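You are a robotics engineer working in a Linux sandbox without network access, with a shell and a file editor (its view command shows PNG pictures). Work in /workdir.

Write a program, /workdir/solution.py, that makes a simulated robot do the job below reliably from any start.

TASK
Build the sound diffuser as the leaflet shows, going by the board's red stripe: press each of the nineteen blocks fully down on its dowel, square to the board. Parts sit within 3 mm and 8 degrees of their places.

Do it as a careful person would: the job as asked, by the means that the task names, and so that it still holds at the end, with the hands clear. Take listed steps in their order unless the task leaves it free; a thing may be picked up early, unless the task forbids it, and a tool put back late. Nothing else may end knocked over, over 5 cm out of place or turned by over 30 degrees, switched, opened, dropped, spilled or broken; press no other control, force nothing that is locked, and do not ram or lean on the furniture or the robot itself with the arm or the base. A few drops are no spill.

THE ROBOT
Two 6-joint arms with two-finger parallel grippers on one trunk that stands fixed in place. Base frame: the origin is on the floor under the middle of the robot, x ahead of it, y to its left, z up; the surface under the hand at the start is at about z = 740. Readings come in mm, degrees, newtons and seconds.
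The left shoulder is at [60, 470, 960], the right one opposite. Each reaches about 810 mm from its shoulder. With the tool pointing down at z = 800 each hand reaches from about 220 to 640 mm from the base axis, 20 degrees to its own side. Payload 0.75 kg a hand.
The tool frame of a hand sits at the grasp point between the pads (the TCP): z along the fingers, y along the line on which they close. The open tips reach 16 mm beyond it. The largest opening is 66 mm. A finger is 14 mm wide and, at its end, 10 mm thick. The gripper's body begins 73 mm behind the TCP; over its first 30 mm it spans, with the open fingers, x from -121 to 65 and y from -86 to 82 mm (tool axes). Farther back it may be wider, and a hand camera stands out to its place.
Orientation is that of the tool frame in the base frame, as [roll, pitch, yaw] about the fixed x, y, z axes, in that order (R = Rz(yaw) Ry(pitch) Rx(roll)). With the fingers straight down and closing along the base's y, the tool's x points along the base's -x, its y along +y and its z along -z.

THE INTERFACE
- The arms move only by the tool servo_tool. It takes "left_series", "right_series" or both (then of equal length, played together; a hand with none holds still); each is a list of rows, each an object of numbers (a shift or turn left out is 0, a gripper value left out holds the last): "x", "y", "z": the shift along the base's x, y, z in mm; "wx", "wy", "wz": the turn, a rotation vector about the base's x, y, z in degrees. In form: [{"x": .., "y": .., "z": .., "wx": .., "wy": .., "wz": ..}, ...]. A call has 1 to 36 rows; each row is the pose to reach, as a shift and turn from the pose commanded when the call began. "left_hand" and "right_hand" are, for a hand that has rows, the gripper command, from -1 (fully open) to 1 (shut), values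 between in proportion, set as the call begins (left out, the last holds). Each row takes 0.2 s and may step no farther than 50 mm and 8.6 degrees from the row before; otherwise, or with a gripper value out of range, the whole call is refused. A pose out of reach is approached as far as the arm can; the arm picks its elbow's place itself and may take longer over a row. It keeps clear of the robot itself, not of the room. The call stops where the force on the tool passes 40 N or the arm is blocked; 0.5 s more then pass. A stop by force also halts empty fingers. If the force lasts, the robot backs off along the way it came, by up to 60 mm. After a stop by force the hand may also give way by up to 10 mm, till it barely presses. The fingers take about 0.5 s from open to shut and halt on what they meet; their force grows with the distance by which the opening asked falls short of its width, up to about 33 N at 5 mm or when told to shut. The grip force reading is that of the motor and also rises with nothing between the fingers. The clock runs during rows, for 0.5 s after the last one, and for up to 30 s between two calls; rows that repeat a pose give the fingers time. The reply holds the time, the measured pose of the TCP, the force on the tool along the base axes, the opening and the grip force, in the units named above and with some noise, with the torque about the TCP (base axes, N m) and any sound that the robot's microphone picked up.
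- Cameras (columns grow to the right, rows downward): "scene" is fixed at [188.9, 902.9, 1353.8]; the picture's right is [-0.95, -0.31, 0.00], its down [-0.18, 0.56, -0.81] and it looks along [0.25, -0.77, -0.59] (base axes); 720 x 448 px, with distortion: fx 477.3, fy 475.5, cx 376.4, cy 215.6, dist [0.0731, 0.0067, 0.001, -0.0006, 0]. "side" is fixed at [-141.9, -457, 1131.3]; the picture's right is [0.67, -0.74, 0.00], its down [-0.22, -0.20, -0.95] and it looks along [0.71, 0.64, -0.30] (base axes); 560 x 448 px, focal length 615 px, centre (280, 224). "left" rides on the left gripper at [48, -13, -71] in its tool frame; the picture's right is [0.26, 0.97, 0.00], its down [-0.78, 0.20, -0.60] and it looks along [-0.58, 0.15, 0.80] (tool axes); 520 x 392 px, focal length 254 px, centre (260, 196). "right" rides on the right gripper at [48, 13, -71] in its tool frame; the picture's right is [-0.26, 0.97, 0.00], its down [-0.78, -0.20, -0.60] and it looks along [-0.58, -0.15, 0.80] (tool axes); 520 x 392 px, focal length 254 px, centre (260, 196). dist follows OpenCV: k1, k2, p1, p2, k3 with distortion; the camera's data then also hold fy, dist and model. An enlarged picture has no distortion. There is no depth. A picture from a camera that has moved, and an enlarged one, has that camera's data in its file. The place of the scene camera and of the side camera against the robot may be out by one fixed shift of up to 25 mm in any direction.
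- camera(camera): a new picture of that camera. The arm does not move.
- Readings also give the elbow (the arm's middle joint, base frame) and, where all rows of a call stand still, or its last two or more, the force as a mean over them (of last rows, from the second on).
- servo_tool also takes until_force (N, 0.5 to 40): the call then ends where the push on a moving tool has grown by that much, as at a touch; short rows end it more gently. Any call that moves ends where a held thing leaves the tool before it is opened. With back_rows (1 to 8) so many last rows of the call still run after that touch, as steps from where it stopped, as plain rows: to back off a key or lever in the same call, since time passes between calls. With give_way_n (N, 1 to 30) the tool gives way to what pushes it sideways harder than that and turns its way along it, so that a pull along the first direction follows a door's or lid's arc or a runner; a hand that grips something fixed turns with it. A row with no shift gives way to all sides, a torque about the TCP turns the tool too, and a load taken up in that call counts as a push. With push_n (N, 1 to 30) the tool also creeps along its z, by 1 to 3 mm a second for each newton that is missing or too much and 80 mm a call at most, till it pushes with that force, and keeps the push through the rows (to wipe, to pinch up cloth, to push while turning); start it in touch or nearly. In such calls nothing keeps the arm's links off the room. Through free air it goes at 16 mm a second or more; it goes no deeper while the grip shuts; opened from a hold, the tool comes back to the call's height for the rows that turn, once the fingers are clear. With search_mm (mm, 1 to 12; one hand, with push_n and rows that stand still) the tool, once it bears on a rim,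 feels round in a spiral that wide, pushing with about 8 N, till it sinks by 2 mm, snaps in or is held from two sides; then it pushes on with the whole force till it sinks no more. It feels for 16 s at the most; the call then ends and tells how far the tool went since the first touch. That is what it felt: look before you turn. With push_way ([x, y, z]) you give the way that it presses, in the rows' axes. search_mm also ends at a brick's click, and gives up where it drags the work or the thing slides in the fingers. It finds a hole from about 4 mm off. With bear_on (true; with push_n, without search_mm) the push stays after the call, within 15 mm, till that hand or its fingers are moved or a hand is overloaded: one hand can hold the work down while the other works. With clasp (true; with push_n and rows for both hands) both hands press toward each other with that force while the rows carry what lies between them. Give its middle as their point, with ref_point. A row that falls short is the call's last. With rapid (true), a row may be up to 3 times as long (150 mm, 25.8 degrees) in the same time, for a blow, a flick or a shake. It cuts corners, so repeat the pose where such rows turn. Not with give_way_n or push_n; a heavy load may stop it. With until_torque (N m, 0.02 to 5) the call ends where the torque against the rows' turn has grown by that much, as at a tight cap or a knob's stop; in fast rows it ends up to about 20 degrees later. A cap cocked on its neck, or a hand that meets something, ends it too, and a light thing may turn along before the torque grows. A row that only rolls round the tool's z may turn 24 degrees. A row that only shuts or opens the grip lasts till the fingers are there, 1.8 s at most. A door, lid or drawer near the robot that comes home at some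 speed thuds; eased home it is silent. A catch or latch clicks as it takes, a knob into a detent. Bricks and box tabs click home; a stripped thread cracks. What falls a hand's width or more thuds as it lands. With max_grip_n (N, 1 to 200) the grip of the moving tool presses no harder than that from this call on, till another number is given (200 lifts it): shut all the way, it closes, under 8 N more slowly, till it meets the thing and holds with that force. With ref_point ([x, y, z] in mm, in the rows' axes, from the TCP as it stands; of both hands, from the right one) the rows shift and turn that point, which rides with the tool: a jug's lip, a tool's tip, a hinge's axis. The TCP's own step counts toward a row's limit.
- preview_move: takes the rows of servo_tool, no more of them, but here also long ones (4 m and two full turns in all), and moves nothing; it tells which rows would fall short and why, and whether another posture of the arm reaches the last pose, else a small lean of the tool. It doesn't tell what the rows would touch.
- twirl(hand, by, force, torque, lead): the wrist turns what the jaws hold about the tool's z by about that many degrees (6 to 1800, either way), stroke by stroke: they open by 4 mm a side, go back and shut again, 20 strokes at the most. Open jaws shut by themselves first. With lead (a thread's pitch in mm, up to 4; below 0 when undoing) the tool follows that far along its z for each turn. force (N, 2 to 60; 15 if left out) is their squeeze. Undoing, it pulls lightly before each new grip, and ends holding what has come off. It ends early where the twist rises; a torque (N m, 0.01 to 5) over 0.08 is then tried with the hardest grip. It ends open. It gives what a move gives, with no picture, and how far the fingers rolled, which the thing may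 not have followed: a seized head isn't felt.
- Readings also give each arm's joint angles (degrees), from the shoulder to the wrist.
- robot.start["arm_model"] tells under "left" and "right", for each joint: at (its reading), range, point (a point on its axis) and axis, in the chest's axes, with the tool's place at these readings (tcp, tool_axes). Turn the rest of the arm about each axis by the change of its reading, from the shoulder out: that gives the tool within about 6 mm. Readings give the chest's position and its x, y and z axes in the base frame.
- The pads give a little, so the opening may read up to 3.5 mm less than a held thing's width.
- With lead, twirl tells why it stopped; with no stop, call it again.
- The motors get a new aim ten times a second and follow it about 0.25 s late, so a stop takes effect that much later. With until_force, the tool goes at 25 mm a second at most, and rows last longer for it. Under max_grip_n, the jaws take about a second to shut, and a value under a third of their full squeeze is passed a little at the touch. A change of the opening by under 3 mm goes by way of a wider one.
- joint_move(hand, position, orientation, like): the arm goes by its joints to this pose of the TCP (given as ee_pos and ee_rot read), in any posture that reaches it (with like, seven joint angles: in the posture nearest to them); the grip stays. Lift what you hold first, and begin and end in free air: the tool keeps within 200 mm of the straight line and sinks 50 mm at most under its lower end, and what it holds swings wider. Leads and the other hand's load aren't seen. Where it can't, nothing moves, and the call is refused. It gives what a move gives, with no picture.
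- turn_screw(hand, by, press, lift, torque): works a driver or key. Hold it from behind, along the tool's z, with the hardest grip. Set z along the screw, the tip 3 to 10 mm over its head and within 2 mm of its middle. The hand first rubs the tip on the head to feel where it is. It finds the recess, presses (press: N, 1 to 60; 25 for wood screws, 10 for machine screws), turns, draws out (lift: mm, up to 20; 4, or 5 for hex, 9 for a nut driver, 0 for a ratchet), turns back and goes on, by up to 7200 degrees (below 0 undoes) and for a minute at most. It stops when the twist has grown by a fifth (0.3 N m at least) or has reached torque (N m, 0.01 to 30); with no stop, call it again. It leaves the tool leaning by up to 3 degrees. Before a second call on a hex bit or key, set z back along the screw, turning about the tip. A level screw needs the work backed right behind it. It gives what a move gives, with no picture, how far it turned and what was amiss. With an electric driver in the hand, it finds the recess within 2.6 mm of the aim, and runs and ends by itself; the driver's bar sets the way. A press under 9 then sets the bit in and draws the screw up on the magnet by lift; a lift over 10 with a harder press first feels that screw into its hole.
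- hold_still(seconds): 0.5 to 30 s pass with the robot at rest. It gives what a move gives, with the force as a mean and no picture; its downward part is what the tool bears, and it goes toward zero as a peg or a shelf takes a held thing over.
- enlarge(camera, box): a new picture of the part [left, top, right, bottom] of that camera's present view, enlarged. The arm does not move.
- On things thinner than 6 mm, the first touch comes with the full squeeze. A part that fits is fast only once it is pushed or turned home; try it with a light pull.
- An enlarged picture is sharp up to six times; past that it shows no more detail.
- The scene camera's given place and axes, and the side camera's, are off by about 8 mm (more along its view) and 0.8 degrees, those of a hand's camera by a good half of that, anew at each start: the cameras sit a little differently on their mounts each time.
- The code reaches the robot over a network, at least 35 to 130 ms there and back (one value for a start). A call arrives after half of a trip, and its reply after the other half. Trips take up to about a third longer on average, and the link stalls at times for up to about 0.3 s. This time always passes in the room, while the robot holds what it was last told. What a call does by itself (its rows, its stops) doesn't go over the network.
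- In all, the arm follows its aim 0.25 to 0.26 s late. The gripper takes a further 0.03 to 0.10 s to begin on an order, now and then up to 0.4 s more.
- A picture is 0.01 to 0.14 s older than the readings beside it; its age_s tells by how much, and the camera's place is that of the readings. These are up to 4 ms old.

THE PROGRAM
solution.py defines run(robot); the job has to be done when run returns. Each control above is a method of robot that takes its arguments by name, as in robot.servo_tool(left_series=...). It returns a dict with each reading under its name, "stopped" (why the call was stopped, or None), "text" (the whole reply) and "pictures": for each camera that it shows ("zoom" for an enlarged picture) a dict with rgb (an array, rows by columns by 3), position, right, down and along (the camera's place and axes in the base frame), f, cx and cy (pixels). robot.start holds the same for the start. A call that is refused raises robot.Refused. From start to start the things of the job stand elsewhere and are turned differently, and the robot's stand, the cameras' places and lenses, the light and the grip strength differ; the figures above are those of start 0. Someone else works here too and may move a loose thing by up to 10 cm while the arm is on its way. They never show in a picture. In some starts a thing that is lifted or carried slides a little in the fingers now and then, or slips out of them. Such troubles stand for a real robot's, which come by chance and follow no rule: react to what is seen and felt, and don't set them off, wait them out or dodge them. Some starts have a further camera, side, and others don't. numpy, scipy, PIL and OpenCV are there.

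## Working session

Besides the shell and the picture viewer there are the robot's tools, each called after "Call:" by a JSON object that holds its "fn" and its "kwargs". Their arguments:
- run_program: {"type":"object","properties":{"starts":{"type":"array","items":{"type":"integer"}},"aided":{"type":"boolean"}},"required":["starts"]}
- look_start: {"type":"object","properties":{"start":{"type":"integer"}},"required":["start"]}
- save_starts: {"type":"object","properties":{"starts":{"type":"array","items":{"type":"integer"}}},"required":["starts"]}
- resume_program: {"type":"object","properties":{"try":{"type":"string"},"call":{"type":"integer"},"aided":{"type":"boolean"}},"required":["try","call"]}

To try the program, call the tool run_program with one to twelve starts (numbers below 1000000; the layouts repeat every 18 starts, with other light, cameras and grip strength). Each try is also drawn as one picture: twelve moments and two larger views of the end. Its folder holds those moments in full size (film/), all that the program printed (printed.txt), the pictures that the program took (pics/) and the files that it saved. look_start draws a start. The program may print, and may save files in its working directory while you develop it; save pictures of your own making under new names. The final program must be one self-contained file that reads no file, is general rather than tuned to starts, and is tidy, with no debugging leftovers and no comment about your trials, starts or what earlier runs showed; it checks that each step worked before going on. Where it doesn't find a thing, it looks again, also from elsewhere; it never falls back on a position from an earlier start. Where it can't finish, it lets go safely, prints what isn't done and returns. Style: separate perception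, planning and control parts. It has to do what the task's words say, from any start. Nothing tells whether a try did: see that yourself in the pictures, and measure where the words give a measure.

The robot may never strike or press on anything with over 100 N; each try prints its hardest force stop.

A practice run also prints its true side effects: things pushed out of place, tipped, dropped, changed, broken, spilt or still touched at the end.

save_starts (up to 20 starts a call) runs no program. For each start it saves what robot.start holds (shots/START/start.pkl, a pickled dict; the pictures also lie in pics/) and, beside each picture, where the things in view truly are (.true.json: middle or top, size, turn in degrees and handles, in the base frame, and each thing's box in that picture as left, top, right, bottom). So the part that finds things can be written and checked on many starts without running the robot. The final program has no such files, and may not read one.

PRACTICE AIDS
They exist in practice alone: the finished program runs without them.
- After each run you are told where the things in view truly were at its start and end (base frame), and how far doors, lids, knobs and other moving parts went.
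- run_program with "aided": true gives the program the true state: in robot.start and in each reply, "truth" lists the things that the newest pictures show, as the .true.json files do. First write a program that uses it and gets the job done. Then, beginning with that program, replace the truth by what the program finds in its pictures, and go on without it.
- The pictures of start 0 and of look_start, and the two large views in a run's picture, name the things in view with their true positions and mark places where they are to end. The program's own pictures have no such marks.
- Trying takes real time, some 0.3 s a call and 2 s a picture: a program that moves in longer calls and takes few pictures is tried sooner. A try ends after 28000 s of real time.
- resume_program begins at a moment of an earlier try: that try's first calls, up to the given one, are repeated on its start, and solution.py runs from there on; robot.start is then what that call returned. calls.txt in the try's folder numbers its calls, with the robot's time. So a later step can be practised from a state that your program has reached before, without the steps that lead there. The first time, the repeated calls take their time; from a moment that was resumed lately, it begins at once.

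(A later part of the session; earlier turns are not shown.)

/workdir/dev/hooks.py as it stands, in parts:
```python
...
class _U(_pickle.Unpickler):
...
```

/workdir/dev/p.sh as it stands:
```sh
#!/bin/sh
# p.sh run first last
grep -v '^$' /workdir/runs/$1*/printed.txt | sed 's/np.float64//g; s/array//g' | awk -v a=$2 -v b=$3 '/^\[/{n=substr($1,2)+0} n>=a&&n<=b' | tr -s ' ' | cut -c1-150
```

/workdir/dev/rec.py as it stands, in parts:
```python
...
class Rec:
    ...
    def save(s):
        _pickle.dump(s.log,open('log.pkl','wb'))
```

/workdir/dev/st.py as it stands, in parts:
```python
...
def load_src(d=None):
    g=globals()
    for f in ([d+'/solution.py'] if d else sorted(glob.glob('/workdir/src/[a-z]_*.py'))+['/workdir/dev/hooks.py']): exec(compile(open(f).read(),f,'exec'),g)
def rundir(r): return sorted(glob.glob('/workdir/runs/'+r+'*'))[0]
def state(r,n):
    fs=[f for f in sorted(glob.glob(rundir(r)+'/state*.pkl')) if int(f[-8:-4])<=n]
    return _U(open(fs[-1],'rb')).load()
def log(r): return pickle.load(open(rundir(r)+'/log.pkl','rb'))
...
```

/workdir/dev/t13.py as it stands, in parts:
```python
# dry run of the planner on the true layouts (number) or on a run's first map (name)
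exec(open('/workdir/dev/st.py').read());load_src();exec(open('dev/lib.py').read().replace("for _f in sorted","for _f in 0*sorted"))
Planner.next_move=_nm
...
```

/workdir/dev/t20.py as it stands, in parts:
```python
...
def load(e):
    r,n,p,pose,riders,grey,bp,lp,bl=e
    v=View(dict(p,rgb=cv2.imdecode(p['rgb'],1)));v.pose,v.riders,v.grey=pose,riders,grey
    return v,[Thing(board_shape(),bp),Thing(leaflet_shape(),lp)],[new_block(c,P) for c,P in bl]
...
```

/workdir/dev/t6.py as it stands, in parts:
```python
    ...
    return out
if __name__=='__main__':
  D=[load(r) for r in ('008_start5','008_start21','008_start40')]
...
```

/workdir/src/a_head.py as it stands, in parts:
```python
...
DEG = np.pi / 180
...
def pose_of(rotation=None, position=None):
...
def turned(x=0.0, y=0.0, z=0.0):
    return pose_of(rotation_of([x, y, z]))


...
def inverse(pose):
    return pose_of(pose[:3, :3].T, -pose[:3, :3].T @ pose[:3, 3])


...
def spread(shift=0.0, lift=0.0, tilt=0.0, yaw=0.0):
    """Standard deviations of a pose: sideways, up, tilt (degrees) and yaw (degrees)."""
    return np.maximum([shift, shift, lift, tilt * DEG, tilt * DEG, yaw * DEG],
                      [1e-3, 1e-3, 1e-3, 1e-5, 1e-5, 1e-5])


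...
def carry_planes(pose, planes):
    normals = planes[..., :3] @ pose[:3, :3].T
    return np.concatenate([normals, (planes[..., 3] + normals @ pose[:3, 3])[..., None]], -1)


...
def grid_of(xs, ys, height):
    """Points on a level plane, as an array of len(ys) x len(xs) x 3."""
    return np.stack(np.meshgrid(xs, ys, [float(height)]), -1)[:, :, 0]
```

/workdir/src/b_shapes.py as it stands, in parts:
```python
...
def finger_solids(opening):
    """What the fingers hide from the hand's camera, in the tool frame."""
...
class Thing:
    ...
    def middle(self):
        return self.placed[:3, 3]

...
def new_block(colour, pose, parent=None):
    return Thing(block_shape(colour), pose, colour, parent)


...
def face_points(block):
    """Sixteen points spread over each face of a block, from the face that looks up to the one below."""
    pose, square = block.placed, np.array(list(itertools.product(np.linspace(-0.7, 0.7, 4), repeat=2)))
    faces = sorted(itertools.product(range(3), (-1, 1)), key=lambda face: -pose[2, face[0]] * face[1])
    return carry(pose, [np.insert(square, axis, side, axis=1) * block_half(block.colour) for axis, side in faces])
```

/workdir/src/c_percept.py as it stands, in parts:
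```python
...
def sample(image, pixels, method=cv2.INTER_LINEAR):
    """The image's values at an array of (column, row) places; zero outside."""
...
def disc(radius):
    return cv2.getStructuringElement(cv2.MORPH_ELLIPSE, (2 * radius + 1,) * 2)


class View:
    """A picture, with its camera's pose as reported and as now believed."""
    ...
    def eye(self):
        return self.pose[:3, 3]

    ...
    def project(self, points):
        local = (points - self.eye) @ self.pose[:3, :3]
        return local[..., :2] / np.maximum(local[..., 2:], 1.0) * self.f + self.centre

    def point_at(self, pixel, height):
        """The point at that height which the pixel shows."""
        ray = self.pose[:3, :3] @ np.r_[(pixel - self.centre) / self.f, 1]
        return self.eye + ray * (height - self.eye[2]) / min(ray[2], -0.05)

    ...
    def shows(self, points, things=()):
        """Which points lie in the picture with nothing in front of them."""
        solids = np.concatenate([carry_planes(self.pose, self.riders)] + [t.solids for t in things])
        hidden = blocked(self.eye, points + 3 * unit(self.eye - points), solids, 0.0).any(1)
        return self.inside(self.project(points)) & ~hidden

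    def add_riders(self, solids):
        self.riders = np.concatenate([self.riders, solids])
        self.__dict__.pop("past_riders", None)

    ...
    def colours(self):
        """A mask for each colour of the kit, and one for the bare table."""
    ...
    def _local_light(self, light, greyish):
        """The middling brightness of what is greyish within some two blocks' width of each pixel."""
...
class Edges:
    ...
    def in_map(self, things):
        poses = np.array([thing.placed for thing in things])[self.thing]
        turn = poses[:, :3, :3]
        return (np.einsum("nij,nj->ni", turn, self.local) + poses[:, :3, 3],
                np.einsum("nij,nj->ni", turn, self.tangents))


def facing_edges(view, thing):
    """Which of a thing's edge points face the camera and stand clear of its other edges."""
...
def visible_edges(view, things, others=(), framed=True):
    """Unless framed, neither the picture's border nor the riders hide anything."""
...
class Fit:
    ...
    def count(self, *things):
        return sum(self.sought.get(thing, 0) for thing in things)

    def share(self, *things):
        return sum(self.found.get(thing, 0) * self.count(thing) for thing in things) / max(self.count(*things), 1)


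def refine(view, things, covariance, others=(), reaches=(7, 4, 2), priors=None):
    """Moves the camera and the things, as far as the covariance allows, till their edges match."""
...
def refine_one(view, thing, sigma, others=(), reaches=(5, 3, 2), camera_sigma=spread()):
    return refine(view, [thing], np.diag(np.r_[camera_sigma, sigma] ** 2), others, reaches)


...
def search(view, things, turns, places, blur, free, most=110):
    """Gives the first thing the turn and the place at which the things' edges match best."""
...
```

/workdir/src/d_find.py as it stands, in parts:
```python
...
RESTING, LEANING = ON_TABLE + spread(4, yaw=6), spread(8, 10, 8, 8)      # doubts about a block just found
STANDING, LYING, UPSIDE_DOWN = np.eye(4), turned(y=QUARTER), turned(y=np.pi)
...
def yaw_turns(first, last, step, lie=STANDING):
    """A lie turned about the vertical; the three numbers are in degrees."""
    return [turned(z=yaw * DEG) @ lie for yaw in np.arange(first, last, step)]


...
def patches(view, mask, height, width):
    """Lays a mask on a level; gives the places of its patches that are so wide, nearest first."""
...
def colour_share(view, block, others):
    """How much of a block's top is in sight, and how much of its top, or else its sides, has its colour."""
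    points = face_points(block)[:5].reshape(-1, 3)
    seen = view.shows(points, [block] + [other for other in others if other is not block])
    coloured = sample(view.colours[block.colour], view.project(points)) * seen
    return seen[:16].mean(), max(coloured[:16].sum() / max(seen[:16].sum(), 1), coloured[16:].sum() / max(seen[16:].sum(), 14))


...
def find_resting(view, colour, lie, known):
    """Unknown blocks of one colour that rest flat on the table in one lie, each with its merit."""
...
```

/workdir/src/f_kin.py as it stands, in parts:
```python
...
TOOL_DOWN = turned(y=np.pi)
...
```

View /workdir/runs/020_start229/film.png

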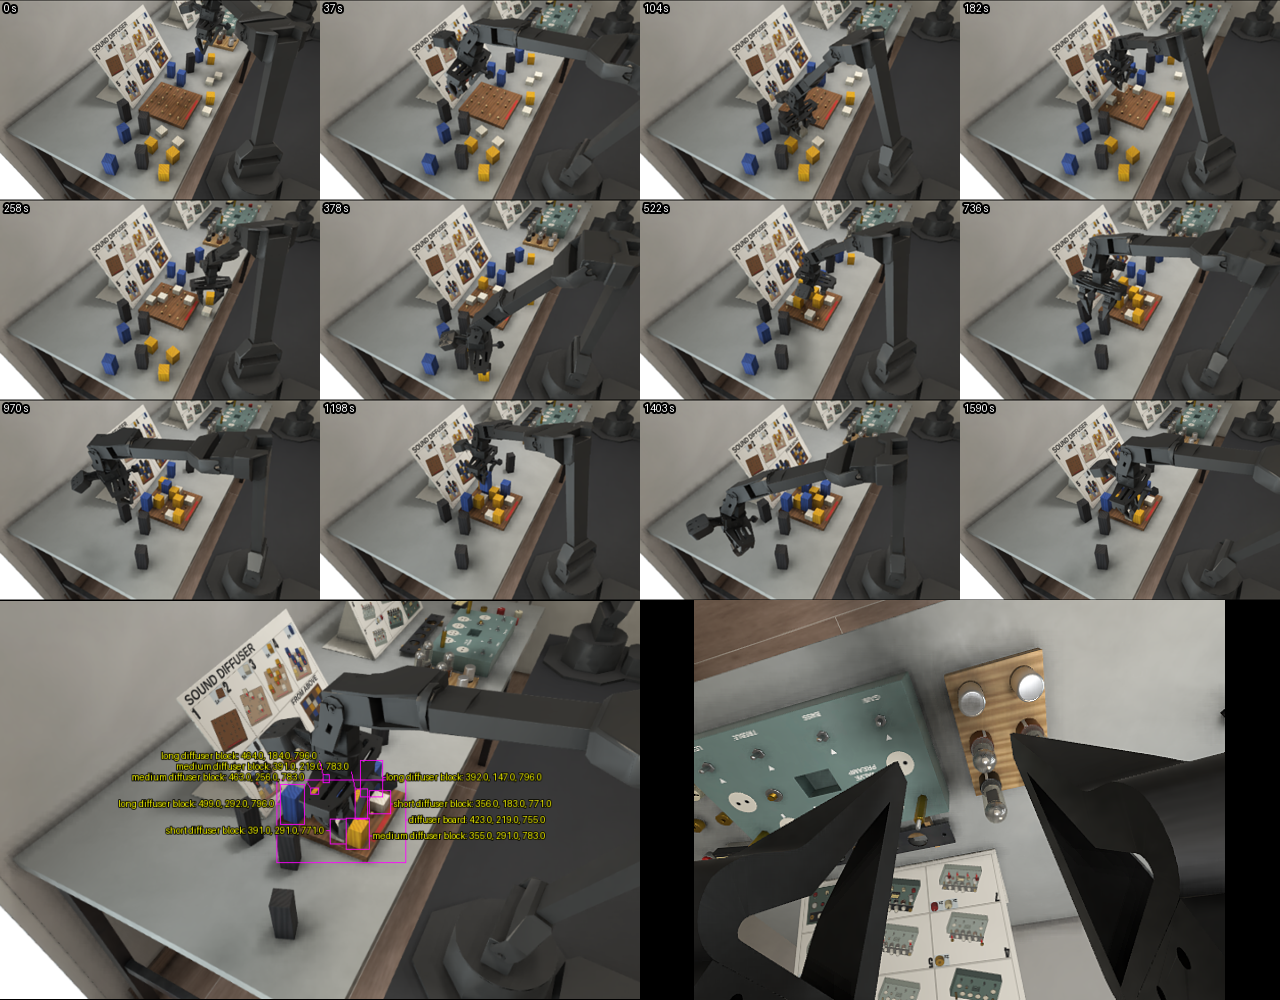

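```bash
cd /workdir; echo 217; dev/p.sh 020_start217 486 508; echo 219; dev/p.sh 020_start219 328 350
```

```text
217
[486 1113s] glide z846.5 [ 1.44 -0.61 0.34 0.17 -0.08 0.05] [12.2 -7.5 -3.5] 
[487 1114s] glide z846.5 [ 1.16 -0.71 -0.65 -0.02 -0.19 -0.05] [ 8.2 -4.4 -4.5] 
[488 1115s] glide z846.5 [ 0.07 -0.4 1.27 -0.12 -0.2 -0.05] [11.4 -7.2 -4.4] 
[489 1117s] glide z836.5 [-0.24 -0.22 1.54 -0.12 -0.2 0.05] [-0.2 -0.4 2.2] 
[490 1119s] glide z828.5 5.0 [-0.04 -0.13 1.62 -0.12 -0.2 0.05] [-0.3 -0.2 10.4] L snap
[492 1123s] glide z896.6 [-0.12 -0.57 1.55 -0.1 -0.1 0. ] [-1.5 0.7 -5.2] pop
[493 1123s] look l 1 [-0.23 0.12 0.28 0.02 -0.04 -0. ] 607 0.90 [0, 0, 0, 0] 0.9s
[493 1123s] SEATED (0, 2) [1.08 0.01 1.13] False
[496 1132s] look l 1 [ 0.22 -0.52 -0.11 0.03 0.02 -0.02] 518 0.92 [0, 0, 0, 0] 1.0s
[497 1135s] glide z880.4 [-0.11 -0.24 1.02 0.02 -0. -0.07] [ 2.1 -2.3 3.2] 
[498 1138s] glide z830.0 [ 0.55 0.3 1.18 -0.07 -0.01 -0.07] [ 2.3 -0.2 3.3] 
[499 1139s] MEND (0, 2)
[500 1140s] glide z829.6 5.0 [ 0.09 0.25 0.77 0.13 -0.04 0.96] [13.8 -7.9 0.3] L 
[502 1145s] glide z895.7 [-1.43 0.63 -0.96 0.09 0.11 0.1 ] [-0.2 0.5 -6. ] L 
[503 1145s] look l 1 [-0.03 0.13 0.06 -0.01 0.02 -0. ] 494 0.96 [0, 0, 0, 0] 1.0s
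[503 1145s] SEATED (0, 2) [0.25 0.29 0.81] True
[503 1145s] MOVE black ((7.1), ([442., 372., 790.]), 'left', 0, 24, (1, -1), None) 0.8s
[506 1152s] look l 1 [-0.54 0.25 -0.4 -0.01 0.02 0.04] 295 0.91 [0, 0, 0, 0] 0.5s
[507 1154s] glide z862.2 [ 0.37 0.34 -0.46 0.09 -0.25 -0.03] [ 1.8 -0.8 3.8] L 
[508 1157s] glide z824.2 [-0.02 0.09 0.64 -0.1 -0.37 -0.03] [ 2. -0.7 4.3] L 
219
[328 820s] glide z809.7 [ 1.32 -1.5 5.71 -0.61 -0.47 0.13] [-3.4 5.2 12.7] 
[329 821s] glide z819.7 [ 0.68 -0.44 -0.45 0.08 -0.04 -0. ] [ 4.4 -6.8 -5.2] 
[330 823s] glide z809.7 [ 0.18 0.04 -0.36 0.06 0.21 -0.25] [ 0.2 -1.6 2.5] 
[331 824s] glide z801.7 5.0 [-0.15 -0.05 1.29 -0.15 0.02 -0.4 ] [-2.6 4.2 12.8] L snap
[333 829s] glide z871.6 [ 0.2 0.44 -1.32 -0.08 -0.18 0.11] [ 1.6 -4.2 -5.4] pop
[334 829s] look l 1 [-0.1 -0.15 -0.19 -0.01 0.03 -0.01] 674 0.90 [0, 0, 0, 0] 0.9s
[334 829s] SEATED (2, -1) [0.09 0.75 0.36] False
[337 833s] look l 1 [-0.13 0.03 0.28 -0. -0.01 0.01] 703 0.91 [0, 0, 0, 0] 0.9s
[338 836s] glide z855.5 [ 0.6 0.83 -2. 0.09 0.02 0.05] [ 0.4 -0.5 3.9] 
[339 838s] glide z805.5 [ 0.24 0.19 -0.86 0.11 0.03 0.09] [-0.5 1.5 3.9] 
[340 840s] MEND (2, -1)
[341 841s] glide z802.0 5.0 [-0.11 -0.08 1.46 -0.03 -0.08 -0.37] [-4. 5.5 13.2] L 
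[343 846s] glide z871.6 [ 0.42 0.79 -2.64 0.12 0.04 0.02] [ 0.2 -2.1 -5.6] L 
[344 846s] look l 1 [-0.14 0.05 -0.11 -0.01 -0.03 0. ] 665 0.93 [0, 0, 0, 0] 1.0s
[344 846s] SEATED (2, -1) [0.1 1. 0.32] True
[344 846s] MOVE blue ((9.0), ([435., -5., 778.]), 'left', 12, 36, (-2, 2), None) 1.8s
[347 856s] look l 1 [ 0.05 -0.35 -0. -0.03 -0.11 0.1 ] 341 0.92 [0, 0, 0, 0] 0.4s
[348 858s] glide z837.0 [-1.48 0.63 -5.04 0.2 0.28 -0.28] [-10.2 10.8 0.2] L 
[349 860s] glide z837.0 [ 0.4 -0.41 3.13 0.12 0.14 0.01] [ 3. -3. -3.6] L 
[350 862s] glide z786.9 [-0.99 0.1 -1.84 0.12 0.24 -0.1 ] [ 2.1 -2.2 2. ] L 
```

```bash
cd /workdir; echo 228; dev/p.sh 020_start228 404 430;  dev/p.sh 020_start228 500 538
```

```text
228
[404 958s] load [ 0.02 -0.12 -0.37 0.41 0.09 0.52] 0.87
[404 958s] look l 1 [-0.21 -0.64 0.22 -0.03 -0.03 -0.18] 335 0.86 [0, 0, 0, 0] 2.4s
[406 964s] glide z910.5 [-0.18 -0.52 0.06 -0.13 -0.18 0.21] [-1.7 1.3 1.6] 
[407 964s] load [ 0.03 -0.02 0. 0.05 0.04 0.09] 0.85
[407 964s] look l 1 [0.51 0.16 0.12 0.02 0.06 0.03] 280 0.94 [0, 0, 0, 0] 1.1s
[408 969s] glide z899.6 [0.73 0.03 0.13 0.03 0.01 0.11] [-0.1 -0.7 2.8] 
[409 970s] glide z884.6 [0.34 0.08 0.3 0.04 0.01 0.15] [ 1. -0.5 3.1] 
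[410 972s] glide z874.6 [ 0.38 -0.01 0.37 0.05 0. 0.17] [ 1.2 -1.5 2.5] 
[411 973s] glide z859.6 [-0.11 -1.2 0.62 0.06 -0. 0.2 ] [ 1. -0.9 2.7] 
[412 974s] glide z859.6 [ 0.41 -0.21 -0.28 -0.05 -0.1 0.11] [ 8.1 -8. -3.4] 
[413 976s] glide z849.6 [-0.53 0.19 -0.11 -0.14 -0.01 -0.17] [-1.4 0.1 2.6] 
[414 978s] glide z837.6 [-0.16 -0.09 0.35 -0.14 -0.21 -0.14] [ 1.5 -1.1 3.7] 
[415 980s] glide z829.6 5.0 [ 0.18 -0.37 1.62 -0.14 -0.32 -0.32] [ 4.8 -3.9 14.6] L snap
[417 984s] glide z896.6 [-0.66 -0.13 -0.92 -0.15 -0.06 -0.06] [ 1.4 -0.9 -5.4] pop
[418 984s] look l 1 [-0. 0.02 -0.07 0.05 0.05 0.04] 486 0.94 [0, 0, 0, 0] 0.9s
[418 984s] SEATED (2, 1) [0.21 0.35 0.71] False
[421 988s] look l 1 [-0.08 0.08 -0.1 0.02 -0. -0. ] 461 0.95 [0, 0, 0, 0] 0.7s
[422 990s] glide z880.2 [-0.1 -0.56 0.14 0.1 0.04 0.01] [-2.1 0.2 3.1] 
[423 993s] glide z830.1 [ 0.37 -0.65 1.7 0.03 -0.08 0.12] [ 1.1 -1.3 3. ] 
[424 994s] MEND (2, 1)
[425 995s] glide z830.1 5.0 [ 0.22 -0.24 1.31 -0.08 -0.03 0.74] [-10.4 7.5 7.4] L 
[427 1000s] glide z896.4 [-0.35 -0.01 0.92 -0.05 -0.06 -0.16] [ 1.4 -0.3 -5.5] L 
[428 1000s] look l 1 [ 0.08 0.02 0.16 -0.01 0.01 0.01] 475 0.95 [0, 0, 0, 0] 0.8s
[428 1000s] SEATED (2, 1) [0.23 0.41 0.71] True
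[428 1000s] MOVE black ((3.5), ([533., 382., 790.]), 'left', 0, 36, (0, 2), None) 0.9s
[500 1145s] glide z856.4 [-1.59 -0.36 -0.87 -0.01 0.22 0.05] [-7.1 2.5 0.6] 
[501 1146s] glide z856.4 [-0.59 0.16 -0.27 0.08 0.03 0.03] [-3.1 0.6 -1.8] 
[502 1148s] glide z846.4 [ 0.19 0.31 0.15 0.18 -0.17 0.02] [1.1 0.1 3.4] 
[503 1149s] glide z844.4 [ 0.61 0.4 -0.77 0.19 -0.07 0.09] [1.1 0.5 3.5] 
[504 1150s] glide z844.4 [-0.6 -0.02 -0.87 0.1 0.12 0.02] [ 9.2 -2.9 -4.4] 
[505 1151s] glide z834.4 [-0.22 0.02 0.36 -0.01 -0.07 0.21] [1.4 0.7 3.7] 
[506 1153s] glide z826.4 5.0 [ 0.04 -0.06 2.11 -0.11 -0.16 0.26] [-2. 1.6 12.8] L snap
[508 1158s] glide z898.3 [-0.75 0.05 -0.1 0.05 0.31 -0.18] [ 0.6 -0.2 -5.9] pop
[509 1158s] look l 1 [-0.06 -0.02 0.09 0.01 -0.01 -0.01] 687 0.93 [0, 0, 0, 0] 1.8s
[509 1158s] SEATED (-2, 0) [0.62 0.93 0.76] False
[512 1164s] look l 1 [-0.15 -0.26 -0.19 -0.08 -0.07 0.01] 833 0.88 [0, 0, 0, 0] 0.9s
[513 1167s] glide z880.6 [ 0.03 -1.46 0.5 -0.12 -0.27 0.01] [ 0.8 -1.2 4.1] 
[514 1170s] glide z830.5 [-0.25 -1.18 0.75 -0.06 -0.4 -0.08] [ 0.6 -0.3 3. ] 
[515 1170s] MEND (-2, 0)
[516 1172s] glide z829.0 5.0 [ 0.01 0.39 1.7 -0.01 -0.31 0.52] [-8.5 4.7 8.8] L 
[518 1176s] glide z896.8 [-0.63 -0.51 -0.36 0.11 0.04 -0.06] [ 0.9 0.1 -4.7] pop
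[519 1176s] look l 1 [ 0.04 -0. 0.17 0. 0. 0. ] 811 0.88 [0, 0, 0, 0] 0.8s
[519 1176s] SEATED (-2, 0) [1.98 0.81 0.33] False
[522 1180s] look l 1 [ 0.1 0.08 -0.02 0.01 0. 0.01] 832 0.87 [0, 0, 0, 0] 0.9s
[523 1182s] glide z881.3 [ 0.19 -1.35 1.44 0.2 -0.25 -0.18] [ 1.1 -0.7 3.1] 
[524 1185s] glide z830.4 [-0.4 -1.43 1.14 0.08 -0.07 -0.05] [ 1.2 -0.6 3.5] 
[525 1186s] MEND (-2, 0)
[526 1188s] glide z829.8 5.0 [ 0.22 0.6 1.7 0.21 -0.31 0.34] [ 5.6 -2.7 4.2] L 
[528 1192s] glide z896.5 [-0.71 -0.01 -0.13 0.02 0.14 -0.05] [ 1.1 -1.1 -5.8] L 
[529 1192s] look l 1 [-0.02 -0.05 0.08 0.02 0.01 0. ] 827 0.88 [0, 0, 0, 0] 1.4s
[529 1192s] SEATED (-2, 0) [2.06 0.95 0.22] True
[532 1209s] look l 1 [ 0.35 -0.7 -0.47 0.26 0.16 0.01] 994 0.87 [0, 0, 0, 0] 0.9s
[536 1230s] look l 1 [ 0.11 0.36 1.18 -0.13 -0.18 0. ] 823 0.88 [0, 0, 0, 0] 0.8s
Done: all nineteen blocks are pressed home
[538 1241s] END seated 19 worst [1.51 0.61 1.01] real 1659s cpu 206s
```

```bash
cd /workdir; echo 225; dev/p.sh 020_start225 88 112; echo 216; dev/p.sh 020_start216 62 84; echo 230;  dev/p.sh 020_start230 50 68; cat dev/l.py; ls runs/020*/log.pkl
```

```text
225
[91 236s] look l 1 [-0.57 0.74 -0.81 0.12 -0.04 0.01] 144 0.91 [0, 0, 0, 0] 0.4s
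[94 248s] look l 1 [-0.26 0.23 0.14 -0.25 0.1 0.2 ] 637 0.92 [0, 0, 0, 0] 1.0s
[95 252s] glide z787.1 [-0.33 0.08 0.71 -0.02 0.11 -0.19] [0.9 0.9 3.4] L 
[96 253s] glide z762.1 [-1.02 -0.05 -1.01 -0.31 0.14 0.1 ] [1.1 0.1 4. ] L 
Trying again: the fingers did not close on the block
[98 255s] MOVE white ((28.8), ([384., 484., 753.]), 'left', -12, 11, (1, -2), None) 1.0s
[101 260s] look l 1 [ 0.08 0.21 0.08 0.02 -0.08 0. ] 324 0.89 [1, 0, 0, 0] 0.9s
Trying again: a white block is not free to take where it was
[103 266s] look l 1 [-0.29 -0.67 0.7 0.13 0.11 -0.07] 698 0.92 [1, 0, 0, 0] 39.6s
[106 305s] look l 1 [ 0.74 1.24 0.37 -0.17 -0.05 -0.07] 979 0.89 [1, 0, 0, 0] 1.8s
[108 311s] look l 1 [-0.04 -0.86 -0.27 0.13 -0.07 -0.07] 770 0.87 [1, 0, 0, 0] 1.3s
[110 320s] look l 1 [-1.48 0.53 0.53 -0.17 0.14 0.15] 1002 0.88 [1, 0, 0, 0] 19.3s
[112 347s] look l 1 [ 3.21 0.6 0.38 0.02 -0.04 -0.09] 762 0.92 [1, 0, 0, 0] 12.5s
216
[62 161s] glide z780.9 5.0 [ 0.49 -0.34 2.16 -0.08 0.01 -0.18] [-6.1 4.7 13. ] L snap
[64 165s] glide z823.0 [ 0.11 -0.03 -0.15 0.13 0.18 -0.08] [ 0.8 -0.2 -5.6] L 
[65 165s] look l 1 [-0.02 -0.06 -0.16 0.01 0.04 0.05] 291 0.94 [0, 0, 0, 0] 0.7s
[65 165s] SEATED (2, 0) [0.16 1.14 0.47] True
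[65 165s] MOVE white ((21.9), ([368., 382., 753.]), 'left', 0, 11, (0, 1), None) 1.1s
[68 174s] look l 1 [-1.18 0.41 -0.8 0.03 0.03 0.06] 386 0.87 [0, 0, 0, 0] 0.8s
Trying again: a white block is not free to take where it was
[68 174s] MOVE white ((21.5), ([431., 376., 753.]), 'left', 0, 11, (0, 1), None) 0.8s
[70 180s] look l 1 [ 0.33 -0.56 -0.03 0.08 -0.07 0.08] 249 0.86 [1, 0, 0, 0] 17.2s
Trying again: a white block is not free to take where it was
[73 207s] look l 1 [ 0.52 -0.19 0.93 0.01 -0. -0.27] 521 0.89 [0, 0, 0, 0] 6.7s
[73 207s] MOVE white ((21.6), ([437., 376., 753.]), 'left', 0, 11, (0, 1), None) 0.7s
[76 224s] look l 1 [-0.14 -0.23 -1.11 -0.01 -0.05 0.26] 308 0.87 [0, 0, 0, 0] 0.4s
[77 226s] glide z787.2 [ 0.89 0.15 0.51 0.01 -0.23 -0.32] [ 0.1 -1. 3.7] L 
[78 228s] glide z762.2 [-0.37 -0.65 -0.26 -0.18 0.09 0.07] [-1.1 0.2 2.4] L 
[81 236s] load [-0.05 -0.13 3.25 1.26 -3.24 -0.04] 0.82
[81 236s] look l 1 [ 0.66 0.14 1.3 -0.07 0.05 -0.19] 234 0.91 [0, 0, 0, 0] 0.6s
[83 240s] glide z812.7 [ 0.7 -0.55 0.2 -0.24 -0.23 0.09] [ 1.8 -1.8 2.4] 
[84 240s] load [-0.14 0.2 0.37 -0.31 -0.01 -0.14] 0.93
[84 240s] look l 1 [-0.16 -0.1 -0.47 0.01 -0.02 0.02] 191 0.85 [0, 0, 0, 0] 0.8s
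230
[50 156s] glide z822.5 [-0.05 0.63 0.33 0.03 -0.04 -0.03] [ 2.4 -3.1 -5. ] L 
[51 156s] look l 1 [-0.14 -0.14 -0.22 0.05 -0.03 -0. ] 214 0.92 [0, 0, 0, 0] 0.5s
[51 156s] SEATED (2, 0) [0.08 1.05 0.8 ] True
[51 156s] MOVE white ((24.0), ([281., 334., 753.]), 'left', 0, 11, (-1, 2), None) 1.0s
[55 168s] look l 1 [-1.63 1.66 0.05 0.03 0.1 -0.01] 530 0.92 [0, 0, 0, 0] 0.7s
Trying again: a white block is not free to take where it was
[55 168s] MOVE white ((23.5), ([270., 270., 753.]), 'left', 0, 11, (-1, 2), None) 0.8s
[58 179s] look l 1 [ 0.08 -0.14 -0.5 -0.05 -0.1 0.08] 436 0.85 [0, 0, 0, 0] 0.5s
Trying again: a white block is not free to take where it was
[58 179s] MOVE white ((23.0), ([268., 258., 753.]), 'left', 0, 11, (-1, 2), None) 0.9s
[60 182s] look l 1 [-0.12 -0.11 -0.1 0.01 -0.03 0. ] 425 0.86 [0, 0, 0, 0] 0.4s
[61 184s] glide z787.4 [-0.14 0.8 0.54 0.02 -0.02 0.21] [ 0.7 -1.3 3.7] L 
[62 186s] glide z762.4 [-1.33 2.06 -0.09 0.11 0.09 0.14] [-0.1 0.4 2.9] L 
[65 192s] load [ 1.8 0.04 -0.95 0.44 -1.25 0.73] 0.78
[65 192s] look l 1 [ 0.68 -1.05 0.33 0.02 -0.11 -0.24] 137 0.96 [0, 0, 0, 0] 0.3s
[67 197s] glide z796.3 [ 0.3 0.75 0.22 0.1 0.04 -0.02] [-0.1 -0.6 2.7] 
[68 197s] load [ 0.14 -0.19 -0.53 -0.51 -0.18 -0.45] 0.79
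[68 197s] look l 1 [ 0.04 -0.09 0.29 -0.04 0.06 -0. ] 75 0.95 [0, 0, 0, 0] 0.3s
import sys,glob,cv2,numpy as np
d=sorted(glob.glob('/workdir/runs/'+sys.argv[1]+'*'))[0] if not sys.argv[1].startswith('/') else sys.argv[1];fs=[]
for a in sys.argv[2:]:
    lo,hi=(a.split('-')*2)[:2];fs+=[f for f in sorted(glob.glob(d+'/look*.jpg')) if int(lo)<=int(f.split('look')[-1][:4])<=int(hi)]
ims=[cv2.imread(f) for f in fs];nc=min(3,len(ims));ims+=[ims[0]*0]*(-len(ims)%nc)
cv2.imwrite('/workdir/v/t.png',np.vstack([np.hstack(ims[i:i+nc]) for i in range(0,len(ims),nc)]))
runs/020_start216/log.pkl
runs/020_start217/log.pkl
runs/020_start218/log.pkl
runs/020_start222/log.pkl
```

```bash
cd /workdir; dev/p.sh 020_start225 113 135 | grep -v glide; python3 dev/l.py 020_start225 91-106 118-124
```

```text
[115 376s] look l 1 [-1.62 -0.1 -0.76 0.08 0.12 0.15] 390 0.85 [1, 0, 0, 0] 7.1s
[115 376s] MOVE white ((33.3), ([363., -54., 752.]), 'left', 12, 11, (1, -2), None) 0.5s
[117 391s] look l 1 [-0.72 -1.93 -0.65 -0.13 -0.18 -0.26] 176 0.86 [1, 0, 0, 0] 0.7s
[123 407s] load [ 0.09 0.41 -0.77 0.83 0.57 -0.56] 0.71
[123 407s] look l 1 [-0.34 1.49 -0.26 0.08 0.08 0.04] 457 0.83 [1, 0, 0, 0] 0.6s
[126 412s] load [ 0.26 -0.21 -0.5 -0.17 -0.11 -0.06] 0.85
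[126 412s] look l 1 [ 0.25 0.1 -0.19 -0. 0.01 0.03] 388 0.80 [1, 0, 0, 0] 0.5s
[132 422s] look l 1 [-0.08 0.04 0.44 -0.06 -0. -0.01] 620 0.86 [1, 0, 0, 0] 0.7s
[132 422s] SEATED (1, -2) [0.74 1.27 0.43] True
[134 428s] look l 1 [ 0.33 -0.78 0.47 0.19 -0.01 0.12] 678 0.91 [1, 0, 0, 0] 1.6s
```

View /workdir/v/t.png

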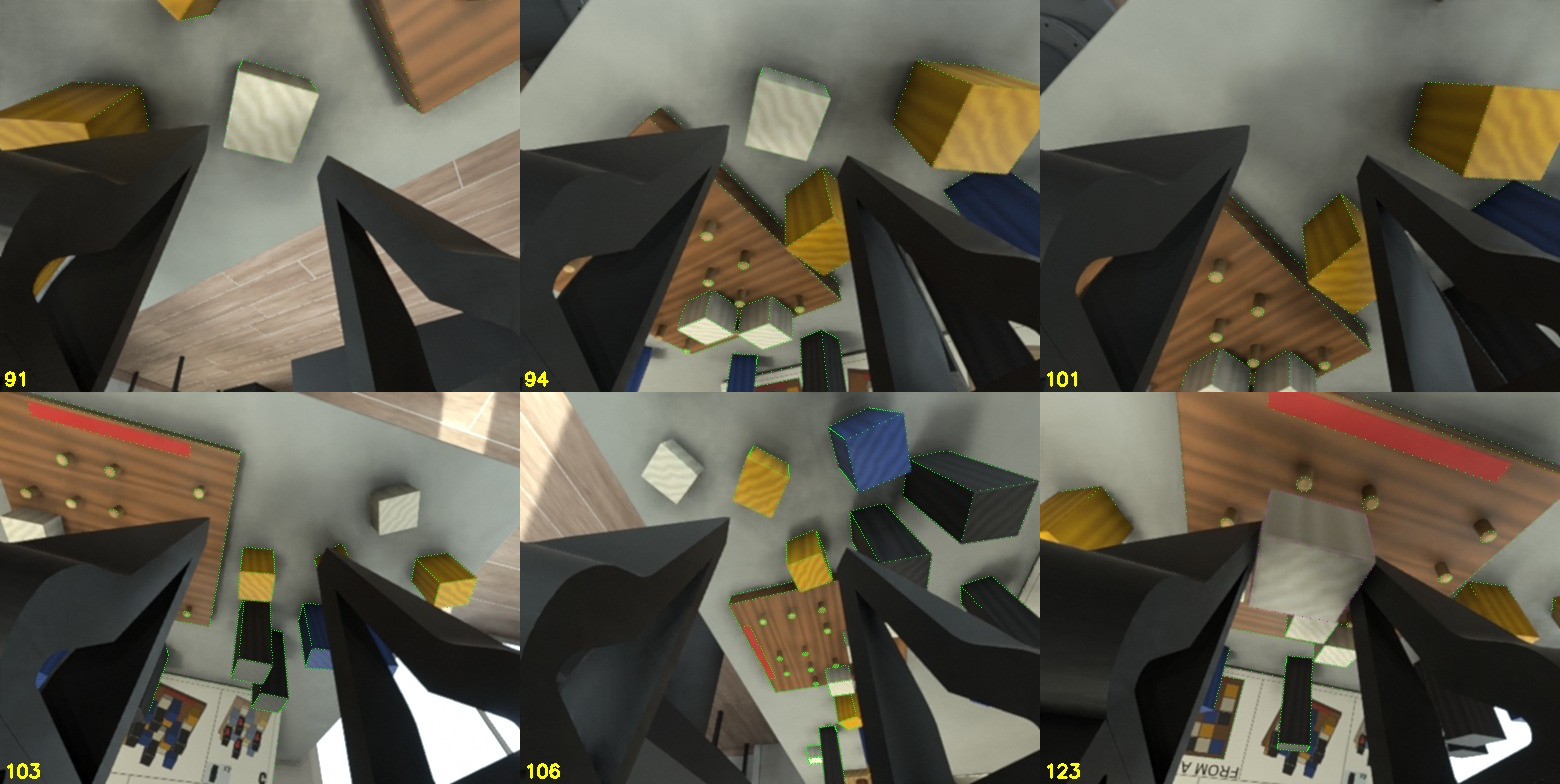

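```bash
cd /workdir; ls runs/020_start225/state01[0-9]*; cat > dev/t24.py <<'E'
exec(open('/workdir/dev/st.py').read());load_src()
def jpg_view(r,n,sc,eyes,arm,opening=44):
    W=sc.world
    im=cv2.imread(sorted(glob.glob(rundir(r)+'/look%04d*'%n))[0])[...,::-1].copy()
    g=(im[...,1].astype(int)-im[...,[0,2]].max(2))>45
    im=cv2.inpaint(im,cv2.dilate(g.astype(np.uint8),disc(1)),2,cv2.INPAINT_TELEA)
    v=View(dict(rgb=im,f=254.,cx=260,cy=196,right=[1,0,0],down=[0,1,0],along=[0,0,1],position=[0,0,0]));v.grey=arm.grey
    v.add_riders(carry_planes(inverse(arm.mount),finger_solids(opening)));best=(0,None)
    for e in eyes:
        for lean,yaw in itertools.product((-15,0,15,30,45),range(-180,180,30)):
            v.pose=pose_of((turned(z=yaw*DEG)@turned(y=-lean*DEG)@TOOL_DOWN@arm.mount)[:3,:3],e)
            E=visible_edges(v,W.things)
            if len(E.thing)>200:
                s=sample(cv2.dilate(g.astype(np.float32),disc(3)),v.project(E.in_map(W.things)[0])).mean()
                if s>best[0]: best=s,v.pose
    v.pose=best[1];print('pose score',best[0],v.eye)
    refine(v,W.things,np.diag(np.r_[spread(4,4,1,1),np.tile(spread(),len(W.things))]**2))
    return v
if __name__=='__main__':
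    sc=state('020_start225',135);W=sc.world;arm=sc.arms[0];n0=len(state('020_start225',101).planner.eyes);ims=[]
    for n,k in ((103,1),(106,3)):
        v=jpg_view('020_start225',n,sc,sc.planner.eyes[n0+k:n0+k+1],arm)
        px={103:(395,120),106:(152,78)}[n];p=v.point_at(np.array(px),765);print(p,v.smooth[px[1],px[0]]/v.grey)
        print([ (len(q),q.mean(0)) for q in patches(v,v.colours['white']*v.past_riders,765,18)])
        print({b.middle.round().tobytes() and str(b.middle):m for b,m in find_resting(v,'white',STANDING,W.things).items()})
        b=new_block('white',STANDING);print(search(v,[b],yaw_turns(0,90,6),(p-[0,0,12.5]+grid_of(np.arange(-8,9,2),np.arange(-8,9,2),0)).reshape(-1,3),2,v.past_riders),b.middle)
        f=refine_one(v,b,RESTING,W.things);print(f.share(b),f.count(b),facing_edges(v,b).sum(),colour_share(v,b,W.things))
        ims.append(np.hstack([v.rgb[...,::-1],np.dstack([v.colours['white']*255]*3)]))
    cv2.imwrite('v/t.png',np.vstack(ims))
E
python3 dev/t24.py
```

```text
runs/020_start225/state0101.pkl
runs/020_start225/state0132.pkl
runs/020_start225/state0162.pkl
runs/020_start225/state0167.pkl
runs/020_start225/state0191.pkl
pose score 0.3798586 [301.72 435.2  992.18]
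[351.52 573.59 765.  ] [1.36 1.36 1.35]
[(21, array([269.88, 582.5 , 765.  ])), (11, array([280.23, 595.91, 765.  ])), (109, array([693.3 , 435.76, 765.  ])), (17, array([698.38, 482.35, 765.  ]))]
{}
0.72532725 [351.52 575.59 752.5 ]
0.8644174147801761 75 75 (np.float64(1.0), np.float64(0.04840087890625))
pose score 0.49964595 [458.24 604.55 990.79]
[356.27 581.35 765.  ] [1.54 1.53 1.51]
[(29, array([352.5 , 575.95, 765.  ])), (35, array([450., 225., 765.]))]
{'[351.45 578.61 752.51]': np.float64(0.9427814375233754)}
0.8485883 [352.27 579.35 752.5 ]
0.9350311949288722 66 66 (np.float64(1.0), np.float64(0.892578125))[ WARN:0@1.771] global loadsave.cpp:1063 imwrite_ Unsupported depth image for selected encoder is fallbacked to CV_8U.
```

View /workdir/v/t.png

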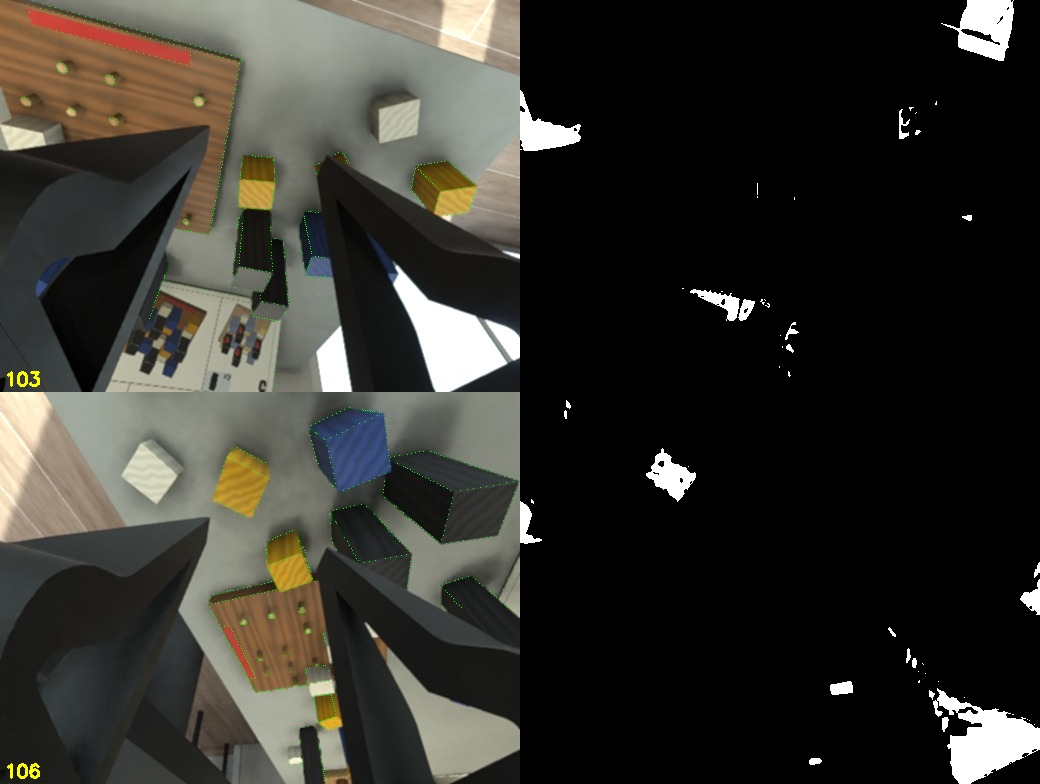

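```bash
cd /workdir; cat dev/t20.py; ls -la dev/*.pkl; ls runs/*/log.pkl | tr '\n' ' '; cat dev/t19.py | head -40
```

```text
# recall and false finds of the block finder
exec(open('/workdir/dev/st.py').read());load_src()
from multiprocessing import Pool
cv2.setNumThreads(1)
S=pickle.load(open('dev/set.pkl','rb'))
def load(e):
    r,n,p,pose,riders,grey,bp,lp,bl=e
    v=View(dict(p,rgb=cv2.imdecode(p['rgb'],1)));v.pose,v.riders,v.grey=pose,riders,grey
    return v,[Thing(board_shape(),bp),Thing(leaflet_shape(),lp)],[new_block(c,P) for c,P in bl]
def one(k):
    v,known,blocks=load(S[k]);t=time.process_time()
    found=World._discover(World([]),v,known);t=time.process_time()-t;out=[]
    for b in blocks:
        others=known+[o for o in blocks if o is not b]
        can=v.shows(face_points(b)[0],others).all() and len(visible_edges(v,[b],others).thing)>0.8*facing_edges(v,b).sum() and np.linalg.norm((b.middle-v.eye)[:2])<1.3*(v.eye[2]-b.middle[2]-HEIGHTS[b.colour]/2)
        hit=any(f.colour==b.colour and np.linalg.norm(f.middle-b.middle)<6 for f in found)
        if can: out.append((b.colour,'hit' if hit else 'miss',k,b.middle.round()))
    for f in found:
        if not any(f.colour==b.colour and np.linalg.norm(f.middle-b.middle)<6 for b in blocks): out.append((f.colour,'false',k,f.middle.round()))
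    return t,out
if __name__=='__main__':
    import time
    os.environ['OMP_NUM_THREADS']='1'
    with Pool(2) as P: R=P.map(one,range(len(S)),8)
    O=sum([o for t,o in R],[]);pickle.dump(O,open('dev/t20.pkl','wb'))
    print('time',np.mean([t for t,o in R]),sorted(Counter((c,w) for c,w,*_ in O).items()))
    print([(c,S[k][0],k,p.tolist()[:2]) for c,w,k,p in O if w=='false' and S[k][0]>'015'])
-rw-r--r-- 1 agent agent   512190 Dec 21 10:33 dev/err.pkl
-rw-r--r-- 1 agent agent    11905 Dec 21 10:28 dev/startposes.pkl
-rw-r--r-- 1 agent agent    70704 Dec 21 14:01 dev/t20.pkl
-rw-r--r-- 1 agent agent 26972324 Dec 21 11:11 dev/views3.pkl
-rw-r--r-- 1 agent agent 32488693 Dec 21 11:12 dev/views8.pkl
runs/004_start2/log.pkl runs/005_start2/log.pkl runs/006_start3/log.pkl runs/006_start8/log.pkl runs/007_start5/log.pkl runs/008_start21/log.pkl runs/008_start40/log.pkl runs/008_start5/log.pkl runs/009_start0/log.pkl runs/010_start11/log.pkl runs/010_start16/log.pkl runs/010_start4/log.pkl runs/013_start11/log.pkl runs/013_start16/log.pkl runs/013_start4/log.pkl runs/013_start7/log.pkl runs/013_start8/log.pkl runs/015_start102/log.pkl runs/015_start103/log.pkl runs/015_start105/log.pkl runs/015_start106/log.pkl runs/015_start108/log.pkl runs/015_start109/log.pkl runs/015_start111/log.pkl runs/015_start112/log.pkl runs/015_start114/log.pkl runs/015_start116/log.pkl runs/015_start117/log.pkl runs/015_start118/log.pkl runs/016_start1/log.pkl runs/016_start103/log.pkl runs/016_start118/log.pkl runs/018_start1/log.pkl runs/018_start103/log.pkl runs/018_start118/log.pkl runs/019_start100/log.pkl runs/019_start101/log.pkl runs/019_start102/log.pkl runs/019_start105/log.pkl runs/019_start106/log.pkl runs/020_start216/log.pkl runs/020_start217/log.pkl runs/020_start218/log.pkl runs/020_start222/log.pkl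 # first sight of the board in every survey picture of the left arm
exec(open('/workdir/dev/st.py').read());load_src()
for d in sorted(glob.glob('runs/015*')+glob.glob('runs/013*')+glob.glob('runs/010*'))[int(sys.argv[1])::2]:
    L=log(d[5:]);ps=[pic(L,n) for n in range(1,18) if L[n][0]=='camera']
    sc=Scout(type('R',(),dict(start=L[0][2])));arm=sc.arms[0];arm.opening=66
    arm.mount,_=_cm(ps,arm.nominal_mount,66)
    arm.grey=table_grey([arm.view_of(p)[0] for p in ps]);o=[]
    for k,p in enumerate(ps):
        v=arm.view_of(p)[0];P=v.pose;b=find_board(v,spread(8,8,3,0.1))
        if b:
            f=refine_one(v,b,spread(),(),(2,));o.append('%d: %.2f %s'%(k,f.share(b),(twist_between(P,v.pose)/ROW_UNITS)[2:5].round().astype(int)))
    print(d[5:],*o)
```

```bash
cd /workdir; cat dev/replay.py; grep -l "set.pkl" dev/*.py; cat $(grep -l "set.pkl" dev/*.py | grep -v t20)
```

```text
"""python3 dev/replay.py run [last call] [own]: feeds a log to the present source (or to the run's own)"""
import sys,glob,pickle,os,cv2
d=sorted(glob.glob('/workdir/runs/'+sys.argv[1]+'*'))[0];last=int(sys.argv[2]) if len(sys.argv)>2 else 10**9
if 'own' in sys.argv: exec(compile(open(d+'/solution.py').read(),d+'/solution.py','exec'))
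else:
    for _f in sorted(glob.glob('/workdir/src/[a-z]_*.py'))+['/workdir/dev/hooks.py']: exec(compile(open(_f).read(),_f,'exec'))
class End(BaseException): pass
class Replay:
    replay=True
    class Refused(Exception): pass
    def __init__(s): s.L=pickle.load(open(d+'/log.pkl','rb'));s.start=s.L[0][2];s.log=s.L[:1];s.t=0
    def __getattr__(s,n):
        def g(**k):
            i=len(s.log)
            hand=lambda k:[v for a,v in k.items() if a.endswith('_hand')]
            key=lambda n,k:n=='camera' or bool(hand(k))
            if key(n,k):
                while i<len(s.L) and not (s.L[i][0]==n and bool(hand(s.L[i][1]))==bool(hand(k))) and s.L[i][0]!='camera': s.log.append(s.L[i]);i+=1
            if n!='camera' and i<len(s.L) and (s.L[i][0]!=n or (key(*s.L[i][:2]) and not key(n,k))): return dict([r for a,b,r in s.log if 'left_ee_pos' in r][-1],stopped=None,text='')
            if i>last or i>=len(s.L) or s.L[i][0]!=n: print('replay ends at',i,n);raise End
            r=dict(s.L[i][2]);s.log.append(s.L[i]);s.t=r.get('time_s',s.t)
            if 'pictures' in r: r['pictures']={c:dict(p,rgb=cv2.imdecode(p['rgb'],1)) for c,p in r['pictures'].items()}
            return r
        return g
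    def save(s): pass
os.system('rm -rf /tmp/rp; mkdir /tmp/rp');_OUT[0]='/tmp/rp/'
def go():
    try: run(Replay())
    except End: pass
    return _S[0]
if __name__=='__main__' and 'nogo' not in sys.argv: S=go()
dev/mkset.py
dev/t20.py
# dataset of placed views: (picture, pose, riders, grey, things)
exec(open('/workdir/dev/st.py').read());load_src()
out=[]
for d in sorted(glob.glob('runs/015*')+glob.glob('runs/013*')):
    r=d[5:];fs=sorted(glob.glob(d+'/state*.pkl'))
    if not fs: continue
    sc=_U(open(fs[1] if len(fs)>1 else fs[0],'rb')).load();W=sc.world;L=log(r)
    last=int((fs[1] if len(fs)>1 else fs[0])[-8:-4])
    for n in range(1,last+1):
        if L[n][0]!='camera': continue
        arm=sc.arms[L[n][1]['camera']=='right'];arm.opening=66;view,j=arm.view_of(pic(L,n))
        things=[t for t in W.things if view.inside(view.project(t.corners)).any()]
        if not things: continue
        refine(view,things,np.diag(np.concatenate([spread(1,1,.3,.3)]+[spread()]*len(things))**2))
        out.append((r,n,list(L[n][2]['pictures'].values())[0],view.pose,view.riders,view.grey,W.board.pose,W.leaflet.pose,[(b.colour,b.pose) for b in W.loose]))
pickle.dump(out,open('dev/set.pkl','wb'));print(len(out))
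```

```bash
cd /workdir; sed -i "s#glob.glob('runs/013\*'))#glob.glob('runs/013*')+glob.glob('runs/020*')+glob.glob('runs/019*'))#; s#if not fs: continue#if not fs or not os.path.exists(d+'/log.pkl'): continue#" dev/mkset.py
python3 - <<'E'
s=open('/workdir/dev/mkset.py').read()
s=s.replace("sc=_U(open(fs[1] if len(fs)>1 else fs[0],'rb')).load();W=sc.world;L=log(r)","sc=_U(open(fs[1] if len(fs)>1 else fs[0],'rb')).load();W=sc.world;L=log(r)\n    if W.leaflet is None: continue")
open('/workdir/dev/mkset.py','w').write(s)
E
time python3 dev/mkset.py
cat > dev/t25.py <<'E'
# colour statistics of white tops against the table round them
exec(open('dev/t20.py').read().split("if __name__")[0])
rows=[]
for k,e in enumerate(S):
    v,known,blocks=load(e)
    tint=cv2.GaussianBlur(v.smooth,(0,0),0.8)/v.grey.astype(np.float32);red,green,blue=np.maximum(tint,0.02).transpose(2,0,1)
    light,green,blue=tint.max(2),green/red,blue/red
    gr=(blue>0.8)&(blue<1.2)&(light>0.62)&(v.past_riders>0.9);around=v._local_light(light,gr)
    for b in blocks:
        if b.colour!='white': continue
        others=known+[o for o in blocks if o is not b];top=face_points(b)[0]
        if not v.shows(top,others).all() or np.linalg.norm((b.middle-v.eye)[:2])>1.3*(v.eye[2]-765): continue
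        ring=b.middle*[1,1,0]+[(45*np.cos(a),45*np.sin(a),740) for a in np.arange(0,6.28,.2)];ring=ring[v.shows(ring,known+blocks)];px=v.project(ring);px=px[sample(gr.astype(np.float32),px)>.9]
        if len(px)<5: continue
        P=v.project(top)
        rows.append((k,np.median(sample(light/around,P)),np.median(sample(blue,P)),np.median(sample(blue,px)),np.std(sample(blue,P)),np.percentile(sample(light/around,px),90),sample(v.colours['white'],P).mean()))
R=np.array(rows);np.save('dev/t25.npy',R);print(len(R))
for n,c in (('light/around',R[:,1]),('blue',R[:,2]),('table blue',R[:,3]),('rel',R[:,2]/R[:,3]),('sd',R[:,4]),('table light p90',R[:,5]),('mask',R[:,6])): print(n,np.round(np.percentile(c,[1,5,10,25,50,75,90,95,99])*1000).astype(int))
E
python3 dev/t25.py
```

```text
291
415
light/around [1244 1386 1439 1493 1549 1616 1684 1717 1794]
blue [882 890 896 906 916 924 932 935 945]
table blue [ 955  966  974  984  993 1000 1007 1010 1018]
rel [895 902 907 915 924 931 937 943 949]
sd [ 3  3  4  4  5  7  8  9 11]
table light p90 [ 966  999 1011 1031 1048 1067 1093 1117 1307]
mask [ 759 1000 1000 1000 1000 1000 1000 1000 1000]
real	0m23.921s
user	0m44.108s
sys	0m0.507s
```

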